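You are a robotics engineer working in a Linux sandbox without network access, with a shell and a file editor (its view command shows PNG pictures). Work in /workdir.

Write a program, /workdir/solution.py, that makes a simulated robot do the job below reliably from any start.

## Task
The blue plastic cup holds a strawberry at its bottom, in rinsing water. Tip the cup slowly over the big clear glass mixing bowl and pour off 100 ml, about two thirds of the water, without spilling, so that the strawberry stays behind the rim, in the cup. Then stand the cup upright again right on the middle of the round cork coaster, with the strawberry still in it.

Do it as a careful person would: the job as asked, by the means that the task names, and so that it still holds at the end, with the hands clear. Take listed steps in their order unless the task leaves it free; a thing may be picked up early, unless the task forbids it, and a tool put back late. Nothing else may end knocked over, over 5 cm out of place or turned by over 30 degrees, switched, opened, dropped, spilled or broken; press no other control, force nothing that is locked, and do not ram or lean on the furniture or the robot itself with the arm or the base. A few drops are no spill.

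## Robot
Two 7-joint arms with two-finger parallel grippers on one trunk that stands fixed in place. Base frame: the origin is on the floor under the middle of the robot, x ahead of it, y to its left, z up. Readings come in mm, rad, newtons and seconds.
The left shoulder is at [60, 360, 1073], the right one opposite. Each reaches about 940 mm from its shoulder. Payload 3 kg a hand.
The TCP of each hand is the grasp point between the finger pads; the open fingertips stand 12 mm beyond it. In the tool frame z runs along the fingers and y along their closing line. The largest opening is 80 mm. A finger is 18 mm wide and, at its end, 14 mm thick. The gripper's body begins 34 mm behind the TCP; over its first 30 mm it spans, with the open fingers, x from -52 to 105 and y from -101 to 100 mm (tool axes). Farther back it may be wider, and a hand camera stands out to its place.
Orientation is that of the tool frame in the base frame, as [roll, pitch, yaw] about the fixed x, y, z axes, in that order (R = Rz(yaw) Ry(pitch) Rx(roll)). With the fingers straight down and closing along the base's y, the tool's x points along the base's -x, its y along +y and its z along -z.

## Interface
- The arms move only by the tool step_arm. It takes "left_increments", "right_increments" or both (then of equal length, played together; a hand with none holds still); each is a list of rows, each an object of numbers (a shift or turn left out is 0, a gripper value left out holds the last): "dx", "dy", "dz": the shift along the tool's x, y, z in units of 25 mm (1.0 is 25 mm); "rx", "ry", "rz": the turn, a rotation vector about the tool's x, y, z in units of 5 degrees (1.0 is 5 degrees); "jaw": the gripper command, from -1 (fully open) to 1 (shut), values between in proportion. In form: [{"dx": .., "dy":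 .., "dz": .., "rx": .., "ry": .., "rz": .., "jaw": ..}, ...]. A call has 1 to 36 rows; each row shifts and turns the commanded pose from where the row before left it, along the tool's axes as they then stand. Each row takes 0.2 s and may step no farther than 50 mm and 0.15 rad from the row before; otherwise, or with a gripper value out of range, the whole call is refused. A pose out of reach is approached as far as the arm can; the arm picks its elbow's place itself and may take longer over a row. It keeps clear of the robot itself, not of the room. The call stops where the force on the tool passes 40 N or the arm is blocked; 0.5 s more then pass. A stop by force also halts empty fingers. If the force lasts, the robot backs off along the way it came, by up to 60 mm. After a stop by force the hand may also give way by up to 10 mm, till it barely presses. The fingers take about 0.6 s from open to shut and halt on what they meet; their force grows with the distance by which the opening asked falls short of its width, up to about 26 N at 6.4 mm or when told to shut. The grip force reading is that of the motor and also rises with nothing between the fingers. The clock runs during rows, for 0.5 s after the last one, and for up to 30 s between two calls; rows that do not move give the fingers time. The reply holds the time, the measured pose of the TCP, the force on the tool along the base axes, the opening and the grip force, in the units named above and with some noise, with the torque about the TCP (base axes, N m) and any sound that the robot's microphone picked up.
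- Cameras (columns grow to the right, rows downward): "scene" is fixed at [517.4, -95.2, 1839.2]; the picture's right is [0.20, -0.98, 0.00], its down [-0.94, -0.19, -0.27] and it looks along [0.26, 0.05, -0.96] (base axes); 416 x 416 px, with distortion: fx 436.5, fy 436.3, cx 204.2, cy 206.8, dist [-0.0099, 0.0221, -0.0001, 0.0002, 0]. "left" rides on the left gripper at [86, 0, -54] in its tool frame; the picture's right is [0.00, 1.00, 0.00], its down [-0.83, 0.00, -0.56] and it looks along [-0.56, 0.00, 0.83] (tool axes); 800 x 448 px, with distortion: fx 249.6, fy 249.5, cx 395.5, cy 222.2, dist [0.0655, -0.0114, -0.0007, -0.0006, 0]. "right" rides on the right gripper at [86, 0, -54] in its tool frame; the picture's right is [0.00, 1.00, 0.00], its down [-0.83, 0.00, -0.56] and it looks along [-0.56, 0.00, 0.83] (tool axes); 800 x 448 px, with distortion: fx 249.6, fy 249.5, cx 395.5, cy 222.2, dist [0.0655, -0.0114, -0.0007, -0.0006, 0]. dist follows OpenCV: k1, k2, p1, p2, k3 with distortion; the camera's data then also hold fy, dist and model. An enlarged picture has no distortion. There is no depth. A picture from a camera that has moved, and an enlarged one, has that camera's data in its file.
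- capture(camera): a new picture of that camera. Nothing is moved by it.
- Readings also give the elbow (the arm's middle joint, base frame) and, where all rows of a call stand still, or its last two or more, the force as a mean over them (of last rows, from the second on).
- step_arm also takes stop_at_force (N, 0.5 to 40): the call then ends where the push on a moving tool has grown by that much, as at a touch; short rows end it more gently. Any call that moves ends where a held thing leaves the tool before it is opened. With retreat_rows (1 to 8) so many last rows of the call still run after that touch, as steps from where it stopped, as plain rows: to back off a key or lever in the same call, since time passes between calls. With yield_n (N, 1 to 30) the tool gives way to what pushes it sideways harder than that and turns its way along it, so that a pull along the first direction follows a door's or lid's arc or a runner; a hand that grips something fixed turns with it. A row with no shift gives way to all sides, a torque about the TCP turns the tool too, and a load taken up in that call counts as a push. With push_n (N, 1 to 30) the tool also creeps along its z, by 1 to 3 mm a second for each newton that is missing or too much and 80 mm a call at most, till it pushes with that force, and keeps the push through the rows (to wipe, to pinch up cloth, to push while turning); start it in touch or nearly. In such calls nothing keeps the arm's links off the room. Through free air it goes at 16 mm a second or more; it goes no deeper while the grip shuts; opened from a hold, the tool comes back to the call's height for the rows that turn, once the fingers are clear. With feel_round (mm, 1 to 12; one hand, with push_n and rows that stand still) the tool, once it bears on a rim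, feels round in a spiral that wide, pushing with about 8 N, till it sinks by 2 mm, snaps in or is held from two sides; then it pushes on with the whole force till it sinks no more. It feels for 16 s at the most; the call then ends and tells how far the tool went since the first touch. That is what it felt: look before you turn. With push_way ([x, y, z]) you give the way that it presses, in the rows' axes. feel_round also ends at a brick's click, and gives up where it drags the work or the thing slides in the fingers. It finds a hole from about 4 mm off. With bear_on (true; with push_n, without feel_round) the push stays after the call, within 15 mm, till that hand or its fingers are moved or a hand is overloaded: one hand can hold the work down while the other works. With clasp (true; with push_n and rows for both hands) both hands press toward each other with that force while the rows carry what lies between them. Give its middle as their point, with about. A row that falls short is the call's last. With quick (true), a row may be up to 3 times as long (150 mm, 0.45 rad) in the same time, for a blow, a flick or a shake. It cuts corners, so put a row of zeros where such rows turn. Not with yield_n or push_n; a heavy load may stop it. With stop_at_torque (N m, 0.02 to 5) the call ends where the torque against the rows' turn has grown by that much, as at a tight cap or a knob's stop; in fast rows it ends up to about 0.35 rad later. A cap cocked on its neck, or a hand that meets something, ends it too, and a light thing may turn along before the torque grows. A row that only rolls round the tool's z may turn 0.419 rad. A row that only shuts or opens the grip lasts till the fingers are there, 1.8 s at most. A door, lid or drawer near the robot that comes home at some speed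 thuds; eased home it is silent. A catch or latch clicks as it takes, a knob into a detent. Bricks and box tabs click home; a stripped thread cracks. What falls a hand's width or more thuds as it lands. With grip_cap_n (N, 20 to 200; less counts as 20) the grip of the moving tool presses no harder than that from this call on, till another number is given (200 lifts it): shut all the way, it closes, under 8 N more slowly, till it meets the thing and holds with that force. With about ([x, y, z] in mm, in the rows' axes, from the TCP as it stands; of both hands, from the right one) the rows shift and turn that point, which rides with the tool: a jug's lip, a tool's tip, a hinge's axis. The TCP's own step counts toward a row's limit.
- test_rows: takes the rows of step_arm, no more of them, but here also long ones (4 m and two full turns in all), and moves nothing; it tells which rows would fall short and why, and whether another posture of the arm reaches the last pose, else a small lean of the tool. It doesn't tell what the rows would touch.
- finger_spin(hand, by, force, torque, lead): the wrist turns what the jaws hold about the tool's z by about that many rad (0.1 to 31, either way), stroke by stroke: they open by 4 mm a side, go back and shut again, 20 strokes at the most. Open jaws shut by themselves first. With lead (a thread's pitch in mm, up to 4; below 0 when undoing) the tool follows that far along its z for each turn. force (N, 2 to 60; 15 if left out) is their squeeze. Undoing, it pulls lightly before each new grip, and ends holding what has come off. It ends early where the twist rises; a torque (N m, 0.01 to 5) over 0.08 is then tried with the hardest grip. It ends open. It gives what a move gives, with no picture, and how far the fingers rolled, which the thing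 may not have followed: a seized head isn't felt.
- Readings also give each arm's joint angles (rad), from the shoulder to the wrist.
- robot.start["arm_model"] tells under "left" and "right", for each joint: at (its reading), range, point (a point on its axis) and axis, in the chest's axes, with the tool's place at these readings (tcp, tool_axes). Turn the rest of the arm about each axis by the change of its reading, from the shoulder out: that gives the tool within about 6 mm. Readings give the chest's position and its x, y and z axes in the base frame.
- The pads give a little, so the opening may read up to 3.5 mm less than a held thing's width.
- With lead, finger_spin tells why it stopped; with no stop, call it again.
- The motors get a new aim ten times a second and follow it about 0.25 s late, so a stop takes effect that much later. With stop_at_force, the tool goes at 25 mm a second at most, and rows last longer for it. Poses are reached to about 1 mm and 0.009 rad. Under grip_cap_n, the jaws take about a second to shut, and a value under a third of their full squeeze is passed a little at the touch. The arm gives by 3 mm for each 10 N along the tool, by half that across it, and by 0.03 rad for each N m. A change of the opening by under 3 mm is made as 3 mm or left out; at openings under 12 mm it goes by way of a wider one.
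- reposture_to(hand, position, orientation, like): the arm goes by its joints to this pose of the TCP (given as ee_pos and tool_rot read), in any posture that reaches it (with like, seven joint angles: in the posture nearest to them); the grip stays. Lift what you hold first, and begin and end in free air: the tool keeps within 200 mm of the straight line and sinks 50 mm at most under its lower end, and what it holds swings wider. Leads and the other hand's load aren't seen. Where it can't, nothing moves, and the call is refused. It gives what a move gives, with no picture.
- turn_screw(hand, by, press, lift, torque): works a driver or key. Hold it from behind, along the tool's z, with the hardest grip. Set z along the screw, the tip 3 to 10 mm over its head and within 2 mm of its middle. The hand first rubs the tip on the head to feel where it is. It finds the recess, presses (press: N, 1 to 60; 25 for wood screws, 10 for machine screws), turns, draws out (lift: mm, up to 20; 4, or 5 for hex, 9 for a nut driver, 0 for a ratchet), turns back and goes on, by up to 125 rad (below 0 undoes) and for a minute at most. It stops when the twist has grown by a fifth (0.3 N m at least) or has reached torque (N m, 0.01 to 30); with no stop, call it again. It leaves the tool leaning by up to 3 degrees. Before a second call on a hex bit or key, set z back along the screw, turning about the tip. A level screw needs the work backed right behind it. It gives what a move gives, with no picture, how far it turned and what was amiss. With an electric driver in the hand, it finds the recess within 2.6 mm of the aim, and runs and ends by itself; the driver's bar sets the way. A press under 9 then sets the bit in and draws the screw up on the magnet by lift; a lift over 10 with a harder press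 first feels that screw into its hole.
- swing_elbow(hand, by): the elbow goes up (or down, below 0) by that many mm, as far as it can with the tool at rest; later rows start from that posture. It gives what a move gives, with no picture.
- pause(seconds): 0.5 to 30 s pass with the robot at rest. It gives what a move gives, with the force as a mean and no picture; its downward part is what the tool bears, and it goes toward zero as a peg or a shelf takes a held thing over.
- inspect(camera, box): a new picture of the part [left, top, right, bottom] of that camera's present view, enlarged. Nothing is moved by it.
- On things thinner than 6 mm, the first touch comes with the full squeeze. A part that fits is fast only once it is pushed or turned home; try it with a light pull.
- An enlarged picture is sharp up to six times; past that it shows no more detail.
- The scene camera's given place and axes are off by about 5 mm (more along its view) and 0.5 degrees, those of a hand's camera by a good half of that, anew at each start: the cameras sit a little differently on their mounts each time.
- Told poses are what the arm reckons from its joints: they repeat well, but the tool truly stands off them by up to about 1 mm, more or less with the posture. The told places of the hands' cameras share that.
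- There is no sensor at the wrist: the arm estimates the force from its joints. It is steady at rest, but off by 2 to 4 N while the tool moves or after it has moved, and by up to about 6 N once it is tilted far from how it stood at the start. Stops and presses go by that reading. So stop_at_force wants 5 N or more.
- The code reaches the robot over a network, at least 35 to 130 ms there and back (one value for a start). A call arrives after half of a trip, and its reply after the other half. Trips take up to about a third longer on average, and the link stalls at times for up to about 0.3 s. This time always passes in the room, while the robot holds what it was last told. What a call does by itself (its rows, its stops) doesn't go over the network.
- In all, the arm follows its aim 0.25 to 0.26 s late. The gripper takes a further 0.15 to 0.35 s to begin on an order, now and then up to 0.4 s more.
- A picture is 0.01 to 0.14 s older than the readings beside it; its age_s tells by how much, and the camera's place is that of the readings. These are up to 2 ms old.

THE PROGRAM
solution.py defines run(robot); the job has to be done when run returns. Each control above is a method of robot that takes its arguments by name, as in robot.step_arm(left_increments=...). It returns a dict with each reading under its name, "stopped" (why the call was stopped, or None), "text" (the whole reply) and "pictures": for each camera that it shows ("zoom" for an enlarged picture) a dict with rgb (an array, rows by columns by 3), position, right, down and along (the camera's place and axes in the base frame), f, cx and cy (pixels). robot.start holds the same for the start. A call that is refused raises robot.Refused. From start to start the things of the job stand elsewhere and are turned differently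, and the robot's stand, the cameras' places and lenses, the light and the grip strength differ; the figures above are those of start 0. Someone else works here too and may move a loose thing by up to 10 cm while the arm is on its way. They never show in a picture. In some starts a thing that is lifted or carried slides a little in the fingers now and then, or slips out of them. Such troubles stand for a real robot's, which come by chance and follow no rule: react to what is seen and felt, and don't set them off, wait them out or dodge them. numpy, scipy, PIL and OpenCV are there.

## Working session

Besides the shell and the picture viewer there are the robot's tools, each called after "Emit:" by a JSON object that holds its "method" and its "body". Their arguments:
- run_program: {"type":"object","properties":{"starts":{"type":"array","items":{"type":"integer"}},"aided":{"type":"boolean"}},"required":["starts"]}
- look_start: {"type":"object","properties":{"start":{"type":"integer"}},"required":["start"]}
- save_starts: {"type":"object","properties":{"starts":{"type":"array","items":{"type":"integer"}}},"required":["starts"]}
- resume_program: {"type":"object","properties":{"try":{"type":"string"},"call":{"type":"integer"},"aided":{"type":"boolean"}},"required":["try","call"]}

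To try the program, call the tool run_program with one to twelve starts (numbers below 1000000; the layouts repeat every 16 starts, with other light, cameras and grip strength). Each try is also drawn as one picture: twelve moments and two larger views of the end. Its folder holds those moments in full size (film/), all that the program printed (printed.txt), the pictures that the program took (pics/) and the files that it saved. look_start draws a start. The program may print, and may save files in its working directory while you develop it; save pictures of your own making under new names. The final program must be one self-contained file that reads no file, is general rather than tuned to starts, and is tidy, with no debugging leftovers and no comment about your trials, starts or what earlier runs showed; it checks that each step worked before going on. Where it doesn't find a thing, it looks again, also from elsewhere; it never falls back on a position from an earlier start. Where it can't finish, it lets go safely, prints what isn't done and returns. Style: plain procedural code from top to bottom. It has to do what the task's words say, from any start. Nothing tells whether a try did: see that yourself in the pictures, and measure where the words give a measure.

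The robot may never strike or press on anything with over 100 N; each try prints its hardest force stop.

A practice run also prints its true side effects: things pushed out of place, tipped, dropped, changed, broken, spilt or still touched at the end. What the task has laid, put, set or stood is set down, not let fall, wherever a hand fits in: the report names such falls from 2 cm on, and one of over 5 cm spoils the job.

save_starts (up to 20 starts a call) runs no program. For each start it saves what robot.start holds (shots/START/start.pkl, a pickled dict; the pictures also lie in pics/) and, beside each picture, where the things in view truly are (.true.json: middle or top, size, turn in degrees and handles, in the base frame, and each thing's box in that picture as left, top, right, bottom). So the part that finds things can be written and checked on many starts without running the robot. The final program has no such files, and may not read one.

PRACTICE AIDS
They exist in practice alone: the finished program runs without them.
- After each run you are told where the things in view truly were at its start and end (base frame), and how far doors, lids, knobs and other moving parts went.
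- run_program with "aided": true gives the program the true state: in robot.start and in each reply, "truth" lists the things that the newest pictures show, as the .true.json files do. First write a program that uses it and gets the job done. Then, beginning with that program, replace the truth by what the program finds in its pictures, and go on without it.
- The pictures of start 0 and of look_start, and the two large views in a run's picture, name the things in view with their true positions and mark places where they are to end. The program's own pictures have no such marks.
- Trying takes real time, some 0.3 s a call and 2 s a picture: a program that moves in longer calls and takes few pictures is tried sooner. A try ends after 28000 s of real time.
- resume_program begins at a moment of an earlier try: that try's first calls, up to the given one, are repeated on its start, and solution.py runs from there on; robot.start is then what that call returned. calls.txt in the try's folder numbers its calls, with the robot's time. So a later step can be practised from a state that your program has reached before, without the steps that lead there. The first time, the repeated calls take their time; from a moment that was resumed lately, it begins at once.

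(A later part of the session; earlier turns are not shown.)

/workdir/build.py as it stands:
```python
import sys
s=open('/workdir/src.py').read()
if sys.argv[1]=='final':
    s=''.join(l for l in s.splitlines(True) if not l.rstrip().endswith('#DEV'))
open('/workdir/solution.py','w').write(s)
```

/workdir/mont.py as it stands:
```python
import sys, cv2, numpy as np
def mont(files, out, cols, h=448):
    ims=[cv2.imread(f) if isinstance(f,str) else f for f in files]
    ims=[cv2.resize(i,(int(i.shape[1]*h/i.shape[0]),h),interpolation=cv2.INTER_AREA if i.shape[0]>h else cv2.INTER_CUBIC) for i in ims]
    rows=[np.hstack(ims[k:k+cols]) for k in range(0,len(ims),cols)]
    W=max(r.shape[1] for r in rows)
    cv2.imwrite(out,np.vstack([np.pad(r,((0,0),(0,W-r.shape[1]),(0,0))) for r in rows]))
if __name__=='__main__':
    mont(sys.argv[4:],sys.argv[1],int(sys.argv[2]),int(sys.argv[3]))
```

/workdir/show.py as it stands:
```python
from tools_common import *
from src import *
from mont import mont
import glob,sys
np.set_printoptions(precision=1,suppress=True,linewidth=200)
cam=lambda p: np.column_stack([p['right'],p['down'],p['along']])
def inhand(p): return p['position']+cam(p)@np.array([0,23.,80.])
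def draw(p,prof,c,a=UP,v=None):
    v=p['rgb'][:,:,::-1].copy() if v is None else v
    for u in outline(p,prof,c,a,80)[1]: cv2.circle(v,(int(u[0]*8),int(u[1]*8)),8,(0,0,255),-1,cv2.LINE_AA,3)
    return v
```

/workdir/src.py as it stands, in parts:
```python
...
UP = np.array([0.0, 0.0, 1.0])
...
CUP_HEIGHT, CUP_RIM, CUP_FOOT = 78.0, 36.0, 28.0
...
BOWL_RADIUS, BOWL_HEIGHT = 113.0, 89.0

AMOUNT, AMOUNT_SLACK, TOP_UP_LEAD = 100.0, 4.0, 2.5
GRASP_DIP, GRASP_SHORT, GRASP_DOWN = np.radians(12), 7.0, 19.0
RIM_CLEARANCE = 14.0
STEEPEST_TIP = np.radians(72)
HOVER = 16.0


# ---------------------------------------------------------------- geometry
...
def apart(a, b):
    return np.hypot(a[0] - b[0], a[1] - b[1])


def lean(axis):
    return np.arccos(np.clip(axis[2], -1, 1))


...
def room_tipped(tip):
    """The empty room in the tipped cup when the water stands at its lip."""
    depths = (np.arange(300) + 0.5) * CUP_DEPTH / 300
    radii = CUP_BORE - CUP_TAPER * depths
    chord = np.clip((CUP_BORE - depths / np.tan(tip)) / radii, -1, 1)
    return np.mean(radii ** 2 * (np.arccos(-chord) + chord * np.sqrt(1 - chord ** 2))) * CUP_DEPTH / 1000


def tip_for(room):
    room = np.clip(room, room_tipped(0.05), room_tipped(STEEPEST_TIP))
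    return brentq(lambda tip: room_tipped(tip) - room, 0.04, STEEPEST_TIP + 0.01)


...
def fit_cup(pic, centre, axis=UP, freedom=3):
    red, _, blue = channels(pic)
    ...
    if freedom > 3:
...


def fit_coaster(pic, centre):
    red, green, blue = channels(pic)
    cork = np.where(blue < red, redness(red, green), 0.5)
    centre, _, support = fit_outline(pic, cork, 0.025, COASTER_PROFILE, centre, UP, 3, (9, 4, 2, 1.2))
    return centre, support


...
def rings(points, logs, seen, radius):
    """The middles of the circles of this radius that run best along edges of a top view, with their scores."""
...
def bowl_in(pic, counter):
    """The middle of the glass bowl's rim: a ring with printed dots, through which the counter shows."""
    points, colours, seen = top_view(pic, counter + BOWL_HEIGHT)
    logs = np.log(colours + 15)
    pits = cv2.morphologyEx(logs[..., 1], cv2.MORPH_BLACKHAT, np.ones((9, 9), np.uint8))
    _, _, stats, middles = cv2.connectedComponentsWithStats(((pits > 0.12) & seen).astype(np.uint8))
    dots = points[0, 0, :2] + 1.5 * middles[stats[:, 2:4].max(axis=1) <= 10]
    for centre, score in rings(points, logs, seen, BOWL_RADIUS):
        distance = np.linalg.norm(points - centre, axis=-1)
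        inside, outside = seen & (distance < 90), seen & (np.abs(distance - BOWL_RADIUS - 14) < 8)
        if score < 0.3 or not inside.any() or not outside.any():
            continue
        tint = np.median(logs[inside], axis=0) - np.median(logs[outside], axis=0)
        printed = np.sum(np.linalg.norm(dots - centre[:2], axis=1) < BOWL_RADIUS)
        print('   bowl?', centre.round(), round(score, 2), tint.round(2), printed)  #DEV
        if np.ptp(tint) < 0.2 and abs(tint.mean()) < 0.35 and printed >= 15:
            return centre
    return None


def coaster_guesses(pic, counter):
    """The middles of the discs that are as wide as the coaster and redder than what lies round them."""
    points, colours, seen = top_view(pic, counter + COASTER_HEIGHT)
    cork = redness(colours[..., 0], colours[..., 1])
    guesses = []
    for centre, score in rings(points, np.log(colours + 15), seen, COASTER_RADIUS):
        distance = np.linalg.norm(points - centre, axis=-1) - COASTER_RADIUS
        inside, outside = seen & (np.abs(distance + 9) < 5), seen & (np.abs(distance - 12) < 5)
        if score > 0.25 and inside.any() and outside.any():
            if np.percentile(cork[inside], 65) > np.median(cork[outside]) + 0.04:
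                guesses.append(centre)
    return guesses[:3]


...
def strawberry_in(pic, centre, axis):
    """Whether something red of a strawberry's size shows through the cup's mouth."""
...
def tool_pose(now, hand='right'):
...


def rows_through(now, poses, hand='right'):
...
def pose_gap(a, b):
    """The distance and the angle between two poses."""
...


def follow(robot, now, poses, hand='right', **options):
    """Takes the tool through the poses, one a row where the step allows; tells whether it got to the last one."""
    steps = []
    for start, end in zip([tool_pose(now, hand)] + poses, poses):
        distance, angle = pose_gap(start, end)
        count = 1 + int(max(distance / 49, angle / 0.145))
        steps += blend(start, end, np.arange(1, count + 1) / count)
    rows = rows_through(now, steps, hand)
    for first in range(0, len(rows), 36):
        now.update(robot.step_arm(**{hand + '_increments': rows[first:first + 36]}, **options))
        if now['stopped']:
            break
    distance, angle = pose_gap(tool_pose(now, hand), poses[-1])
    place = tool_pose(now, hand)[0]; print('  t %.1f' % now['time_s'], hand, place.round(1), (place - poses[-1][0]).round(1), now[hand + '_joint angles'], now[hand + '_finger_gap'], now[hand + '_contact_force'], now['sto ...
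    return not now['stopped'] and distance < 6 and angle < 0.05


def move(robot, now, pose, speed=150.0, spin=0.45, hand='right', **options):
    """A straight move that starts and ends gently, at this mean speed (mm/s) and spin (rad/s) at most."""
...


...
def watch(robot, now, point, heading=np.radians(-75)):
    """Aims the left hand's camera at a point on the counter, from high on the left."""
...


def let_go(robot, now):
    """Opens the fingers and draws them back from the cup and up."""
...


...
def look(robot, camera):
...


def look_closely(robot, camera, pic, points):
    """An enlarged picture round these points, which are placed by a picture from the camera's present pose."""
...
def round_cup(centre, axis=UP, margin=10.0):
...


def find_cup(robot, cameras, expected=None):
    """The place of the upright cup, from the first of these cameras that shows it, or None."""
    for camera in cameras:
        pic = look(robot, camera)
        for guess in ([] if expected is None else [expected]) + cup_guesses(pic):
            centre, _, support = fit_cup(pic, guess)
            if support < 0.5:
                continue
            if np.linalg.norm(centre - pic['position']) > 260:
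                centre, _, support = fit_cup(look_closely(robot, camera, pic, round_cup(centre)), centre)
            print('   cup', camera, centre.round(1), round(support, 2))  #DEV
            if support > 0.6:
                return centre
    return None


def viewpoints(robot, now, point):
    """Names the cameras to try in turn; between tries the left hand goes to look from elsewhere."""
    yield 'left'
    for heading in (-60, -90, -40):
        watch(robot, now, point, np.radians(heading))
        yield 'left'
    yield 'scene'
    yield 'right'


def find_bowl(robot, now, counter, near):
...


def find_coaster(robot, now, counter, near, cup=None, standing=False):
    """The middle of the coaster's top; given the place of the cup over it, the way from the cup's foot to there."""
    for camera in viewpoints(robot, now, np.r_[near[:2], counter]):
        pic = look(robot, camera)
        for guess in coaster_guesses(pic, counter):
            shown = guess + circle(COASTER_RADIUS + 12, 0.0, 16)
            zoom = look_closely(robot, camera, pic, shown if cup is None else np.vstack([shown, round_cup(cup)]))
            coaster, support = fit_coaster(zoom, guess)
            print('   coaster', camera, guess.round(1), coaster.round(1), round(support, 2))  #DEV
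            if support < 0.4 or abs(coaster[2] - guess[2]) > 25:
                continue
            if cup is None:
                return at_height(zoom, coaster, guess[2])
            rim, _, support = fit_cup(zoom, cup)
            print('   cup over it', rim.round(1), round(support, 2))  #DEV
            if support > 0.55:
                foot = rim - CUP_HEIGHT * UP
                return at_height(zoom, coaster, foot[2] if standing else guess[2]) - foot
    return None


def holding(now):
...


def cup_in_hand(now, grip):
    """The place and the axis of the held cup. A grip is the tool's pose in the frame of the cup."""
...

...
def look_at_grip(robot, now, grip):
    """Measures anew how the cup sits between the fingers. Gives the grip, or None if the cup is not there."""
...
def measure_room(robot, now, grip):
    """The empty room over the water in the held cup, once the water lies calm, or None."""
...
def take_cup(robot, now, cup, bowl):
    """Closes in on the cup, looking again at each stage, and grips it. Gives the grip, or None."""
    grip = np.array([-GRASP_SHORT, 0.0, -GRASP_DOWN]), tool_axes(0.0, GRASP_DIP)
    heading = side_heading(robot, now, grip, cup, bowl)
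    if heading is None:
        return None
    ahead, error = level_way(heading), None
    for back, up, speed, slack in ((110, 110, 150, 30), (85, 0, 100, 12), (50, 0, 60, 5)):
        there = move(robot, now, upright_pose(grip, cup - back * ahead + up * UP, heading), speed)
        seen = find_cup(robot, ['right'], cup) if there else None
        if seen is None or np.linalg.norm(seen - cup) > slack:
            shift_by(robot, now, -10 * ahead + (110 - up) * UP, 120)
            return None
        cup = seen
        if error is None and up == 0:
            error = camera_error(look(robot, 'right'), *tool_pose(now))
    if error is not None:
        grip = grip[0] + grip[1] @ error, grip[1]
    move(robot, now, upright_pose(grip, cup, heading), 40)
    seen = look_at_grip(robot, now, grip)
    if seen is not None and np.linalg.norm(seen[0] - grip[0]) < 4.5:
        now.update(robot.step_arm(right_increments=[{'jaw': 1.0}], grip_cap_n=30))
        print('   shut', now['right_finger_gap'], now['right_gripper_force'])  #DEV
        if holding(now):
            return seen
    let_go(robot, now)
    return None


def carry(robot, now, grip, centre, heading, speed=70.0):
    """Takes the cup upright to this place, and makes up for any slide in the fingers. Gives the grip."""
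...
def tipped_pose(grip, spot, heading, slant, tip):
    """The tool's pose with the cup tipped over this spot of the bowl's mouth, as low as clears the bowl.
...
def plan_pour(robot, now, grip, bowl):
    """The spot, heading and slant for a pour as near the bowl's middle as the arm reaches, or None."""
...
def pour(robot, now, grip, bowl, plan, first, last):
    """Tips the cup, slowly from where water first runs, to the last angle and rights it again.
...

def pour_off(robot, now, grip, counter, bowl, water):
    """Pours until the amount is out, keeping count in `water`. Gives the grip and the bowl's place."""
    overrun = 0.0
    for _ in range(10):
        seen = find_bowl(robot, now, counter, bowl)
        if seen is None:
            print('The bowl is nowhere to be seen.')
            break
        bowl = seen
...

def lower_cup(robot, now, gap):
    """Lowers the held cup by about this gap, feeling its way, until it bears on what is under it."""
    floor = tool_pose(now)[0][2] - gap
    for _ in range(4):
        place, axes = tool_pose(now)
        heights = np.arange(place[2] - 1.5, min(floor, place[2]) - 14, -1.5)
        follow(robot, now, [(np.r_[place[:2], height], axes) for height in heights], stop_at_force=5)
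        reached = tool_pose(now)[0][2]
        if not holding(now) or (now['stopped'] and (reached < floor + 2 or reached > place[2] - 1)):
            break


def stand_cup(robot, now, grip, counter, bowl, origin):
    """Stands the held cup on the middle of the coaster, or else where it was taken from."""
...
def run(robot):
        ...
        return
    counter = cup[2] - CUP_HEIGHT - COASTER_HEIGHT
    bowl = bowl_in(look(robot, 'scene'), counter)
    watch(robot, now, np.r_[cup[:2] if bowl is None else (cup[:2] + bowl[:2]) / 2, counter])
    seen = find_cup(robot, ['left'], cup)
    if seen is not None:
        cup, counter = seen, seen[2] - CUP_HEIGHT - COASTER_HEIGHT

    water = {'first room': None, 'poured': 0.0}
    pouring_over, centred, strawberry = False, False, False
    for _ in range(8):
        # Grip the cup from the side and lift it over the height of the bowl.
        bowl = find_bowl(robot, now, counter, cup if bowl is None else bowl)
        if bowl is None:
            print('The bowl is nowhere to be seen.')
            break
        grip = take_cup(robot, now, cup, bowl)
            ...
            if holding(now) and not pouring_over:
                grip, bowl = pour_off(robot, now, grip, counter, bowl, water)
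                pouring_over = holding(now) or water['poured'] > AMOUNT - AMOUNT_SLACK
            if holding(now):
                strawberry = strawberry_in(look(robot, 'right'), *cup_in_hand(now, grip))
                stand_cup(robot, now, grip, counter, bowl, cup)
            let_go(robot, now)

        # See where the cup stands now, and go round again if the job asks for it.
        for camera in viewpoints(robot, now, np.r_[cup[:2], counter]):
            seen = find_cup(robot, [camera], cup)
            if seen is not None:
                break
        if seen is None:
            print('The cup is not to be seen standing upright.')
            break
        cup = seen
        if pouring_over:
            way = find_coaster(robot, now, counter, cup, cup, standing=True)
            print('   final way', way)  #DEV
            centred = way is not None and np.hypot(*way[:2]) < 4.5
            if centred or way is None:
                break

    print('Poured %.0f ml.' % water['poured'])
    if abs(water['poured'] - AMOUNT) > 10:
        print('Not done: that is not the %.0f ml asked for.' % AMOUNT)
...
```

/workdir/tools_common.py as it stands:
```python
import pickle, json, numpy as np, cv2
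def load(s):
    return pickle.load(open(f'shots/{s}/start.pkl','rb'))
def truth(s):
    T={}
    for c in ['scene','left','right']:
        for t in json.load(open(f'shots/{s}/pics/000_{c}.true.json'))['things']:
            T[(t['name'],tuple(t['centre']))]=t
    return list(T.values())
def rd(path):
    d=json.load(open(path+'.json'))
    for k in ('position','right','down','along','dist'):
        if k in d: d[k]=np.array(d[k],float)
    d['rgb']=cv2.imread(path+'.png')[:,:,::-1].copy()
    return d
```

```bash
cd /workdir && python3 - <<'EOF'
s=open('src.py').read()
def rep(a,b):
    global s
    assert s.count(a)==1,(s.count(a),a)
    s=s.replace(a,b)
def between(a,b,new):
    global s
    i=s.index(a); j=s.index(b,i) if b else len(s)
    s=s[:i]+new+s[j:]
rep("GRASP_DIP, GRASP_SHORT, GRASP_DOWN = np.radians(12), 7.0, 19.0","GRASP_DIP, GRASP_SHORT, GRASP_DOWN = np.radians(7), 4.0, 19.0")
rep("AMOUNT, AMOUNT_SLACK, TOP_UP_LEAD = 100.0, 4.0, 2.5","AMOUNT, AMOUNT_SLACK = 100.0, 4.5\nHELD_BACK, TOP_UP_LEAD = 3.5, 2.5")

rep('''def fit_coaster(''','''def fit_standing_cup(pic, centre):
    """The place of a cup that stands or leans a little, as that of an upright one with the same grasp point."""
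    centre, _, support = fit_cup(pic, centre)
    if 0.2 < support < 0.85:
        rim, axis, better = fit_cup(pic, centre, freedom=5)
        if better > support + 0.1 and lean(axis) < 0.25:
            return rim + GRASP_DOWN * (UP - axis), better
    return centre, support


def fit_coaster(''')
rep('''            centre, _, support = fit_cup(pic, guess)
            if support < 0.5:''','''            centre, support = fit_standing_cup(pic, guess)
            if support < 0.5:''')
rep("centre, _, support = fit_cup(look_closely(robot, camera, pic, round_cup(centre)), centre)","centre, support = fit_standing_cup(look_closely(robot, camera, pic, round_cup(centre)), centre)")
rep("rim, _, support = fit_cup(zoom, cup)","rim, support = fit_standing_cup(zoom, cup)")

between("    for centre, score in rings(points, logs, seen, BOWL_RADIUS):","def coaster_guesses",'''    bowl, best = None, 6.0
    for centre, score in rings(points, logs, seen, BOWL_RADIUS):
        distance = np.linalg.norm(points - centre, axis=-1)
        inside, outside = seen & (distance < 90), seen & (np.abs(distance - BOWL_RADIUS - 14) < 8)
        printed = np.sum(np.linalg.norm(dots - centre[:2], axis=1) < BOWL_RADIUS)
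        if score > 0.25 and score * printed > best and inside.any() and outside.any():
            tint = np.median(logs[inside], axis=0) - np.median(logs[outside], axis=0)
            print('   bowl?', centre.round(), round(score, 2), tint.round(2), printed)  #DEV
            if np.ptp(tint) < 0.2 and abs(tint.mean()) < 0.35:
                bowl, best = centre, score * printed
    return bowl


''')

rep('''    rows = rows_through(now, steps, hand)
    for first in range(0, len(rows), 36):
        now.update(robot.step_arm(**{hand + '_increments': rows[first:first + 36]}, **options))
        if now['stopped']:
            break
''','''    rows = rows_through(now, steps, hand)
    for first in range(0, len(rows), 36):
        now.update(robot.step_arm(**{hand + '_increments': rows[first:first + 36]}, **options))
        if now['stopped']:
            now.update(robot.pause(seconds=0.5), stopped=now['stopped'])
            break
''')
rep("    for heading in (-60, -90, -40):","    for heading in (-90, -60, -75):")
rep("now.update(robot.step_arm(right_increments=[{'jaw': 1.0}], grip_cap_n=30))","now.update(robot.step_arm(right_increments=[{'jaw': 1.0}], grip_cap_n=30))")

between("def pour_off(","def lower_cup(",'''def pour_off(robot, now, grip, fresh_grip, counter, bowl, water):
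    """Pours until the amount is out, keeping count in `water`. Gives the grip and the bowl's place.

    It leaves off early, with the pouring not over, if the cup has slid too far from the fresh grip or is lost.
    """
    for _ in range(10):
        seen = find_bowl(robot, now, counter, bowl)
        if seen is None:
            print('The bowl is nowhere to be seen.')
            break
        bowl = seen
        plan = plan_pour(robot, now, grip, bowl)
        if plan is None:
            watch(robot, now, np.r_[bowl[0] - 100, bowl[1], counter])
            plan = plan_pour(robot, now, grip, bowl)
        if plan is None:
            print('The bowl is out of reach.')
            break
        pose = tipped_pose(grip, *plan, 0.0)
        if pose_gap(pose, tool_pose(now))[0] > 10:
            move(robot, now, pose, 70, 0.25)
            grip = look_at_grip(robot, now, grip) or grip
            if holding(now):
                continue
        if not holding(now) or pose_gap(grip, fresh_grip)[0] > GREATEST_SLIDE:
            return grip, bowl

        if water['first room'] is None:
            water['first room'] = measure_room(robot, now, grip)
            if water['first room'] is None:
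                print('The waterline is not to be seen.')
                break
        room = water['first room'] + water['poured']
        last = tip_for(water['first room'] + AMOUNT + water['held back'] - TOP_UP_LEAD * (water['poured'] > 50))
        grip, steepest = pour(robot, now, grip, bowl, plan, tip_for(room + water['held back']), last)

        at_lip = room_tipped(max(steepest, 0.05))
        measured = measure_room(robot, now, grip) if holding(now) else None
        if measured is None:
            print('The waterline is not to be seen: the amount is reckoned from how far the cup was tipped.')
        room = max(room, at_lip - water['held back'] if measured is None else measured)
        water['poured'] = room - water['first room']
        if steepest > last - 0.03:
            water['held back'] = np.clip(at_lip - room, -2.0, 15.0)
        print('POUR first %.1f last %.1f steepest %.1f room %.1f held back %.1f poured %.1f' % (water['first room'], np.degrees(last), np.degrees(steepest), room, at_lip - room, water['poured']))  #DEV
        if water['poured'] > AMOUNT - AMOUNT_SLACK or steepest > STEEPEST_TIP - 0.03:
            break
        if not holding(now):
            return grip, bowl
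    water['over'] = True
    return grip, bowl


''')
rep("HOVER = 16.0\n","HOVER = 16.0\nGREATEST_SLIDE = 7.0\n")
between("    water = {'first room'","        # See where the cup stands",'''    water = {'first room': None, 'poured': 0.0, 'held back': HELD_BACK, 'over': False}
    centred = strawberry = False
    for _ in range(8):
        # Grip the cup from the side and lift it over the height of the bowl.
        bowl = find_bowl(robot, now, counter, cup if bowl is None else bowl)
        if bowl is None:
            print('The bowl is nowhere to be seen.')
            break
        fresh_grip = take_cup(robot, now, cup, bowl)
        if fresh_grip is not None:
            cup = cup_in_hand(now, fresh_grip)[0]
            heading = np.arctan2(*tool_pose(now)[1][1::-1, 2])
            high = counter + BOWL_HEIGHT + RIM_CLEARANCE + CUP_HEIGHT
            grip = carry(robot, now, fresh_grip, np.r_[cup[:2], high], heading, 50)

            # Pour, see that the strawberry has stayed behind, and stand the cup on the coaster.
            if holding(now) and not water['over'] and pose_gap(grip, fresh_grip)[0] < GREATEST_SLIDE:
                grip, bowl = pour_off(robot, now, grip, fresh_grip, counter, bowl, water)
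            if holding(now):
                strawberry = strawberry_in(look(robot, 'right'), *cup_in_hand(now, grip))
                stand_cup(robot, now, grip, counter, bowl, cup)
            if not holding(now):
                print('The cup slipped out of the fingers; water may have been spilt.')
            let_go(robot, now)

''')
rep("        if pouring_over:\n","        if water['over']:\n")
open('src.py','w').write(s)
EOF
cat > t.py <<'EOF'
from show import *
import io,contextlib,time
# bowl detection on all left pictures of the last runs
T={'3':(919,-30),'4':(915,-76),'5':(907,-124),'6':(919,-59)}
for k,t in T.items():
    out=[]
    for f in sorted(glob.glob('runs/009_start%s/pics/*_left.png'%k))[1:]:
        p=rd(f[:-4])
        with contextlib.redirect_stdout(io.StringIO()) as o: b=bowl_in(p,851.)
        out.append(None if b is None else int(apart(b,t)))
    print(k,out)
bad=0
for s in list(range(20))+list(range(100,120)):
    st=load(s); t=[x for x in truth(s) if 'glass' in x['name']][0]['centre']
    with contextlib.redirect_stdout(io.StringIO()) as o: b=bowl_in(st['pictures']['scene'],850.)
    if b is None or apart(b,t)>30: print(s,b,t)
for n in ('048','053','056','061'):
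    p=rd('runs/009_start4/pics/%s_zoom'%n)
    print(n,fit_standing_cup(p,np.array([655,-194,934.])))
for n in ('067','069','073'):
    p=rd('runs/009_start4/pics/%s_right'%n)
    print(n,fit_standing_cup(p,np.array([655,-194,934.])))
EOF
python3 t.py
```

```text
3 [1, 2, 2, 5, 5, 5, 5, 5, 4, 5, 5, 5, 4, 4, 4, 4, 4, 4]
4 [4, 4, 4, 4, 4, 7, 4, 4, 6, 6, 4, 4, 4, 5, 4, 5, 4, 4, 4, 5, 5, 4]
5 [9, 9, 9, 11, 12, 12, 11, 11, 12, 11, 11, 11, 11, 11, 11, 11, 12, 11, 11, 11, 9, 9, 9, 9]
6 [0, 0, 0, 7, 7, 7, 7, 7, 7, 7, 7, 7, 7, 7, 1, 1, 0, 1]
048 (array([ 652.9, -198.6,  932.6]), np.float64(0.825))
053 (array([ 653.5, -199.3,  932.4]), np.float64(0.91875))
056 (array([ 653.3, -197.9,  932.4]), np.float64(0.85625))
061 (array([ 653.8, -199.3,  932.5]), np.float64(0.99375))
067 (array([ 659.3, -199.3,  928.1]), np.float64(0.9375))
069 (array([ 659.8, -199.3,  928.7]), np.float64(0.95625))
073 (array([ 659.8, -199.6,  928.5]), np.float64(0.8))
```

```bash
cd /workdir && python3 build.py dev && python3 -c "import solution"
```

```text
(no output)
```

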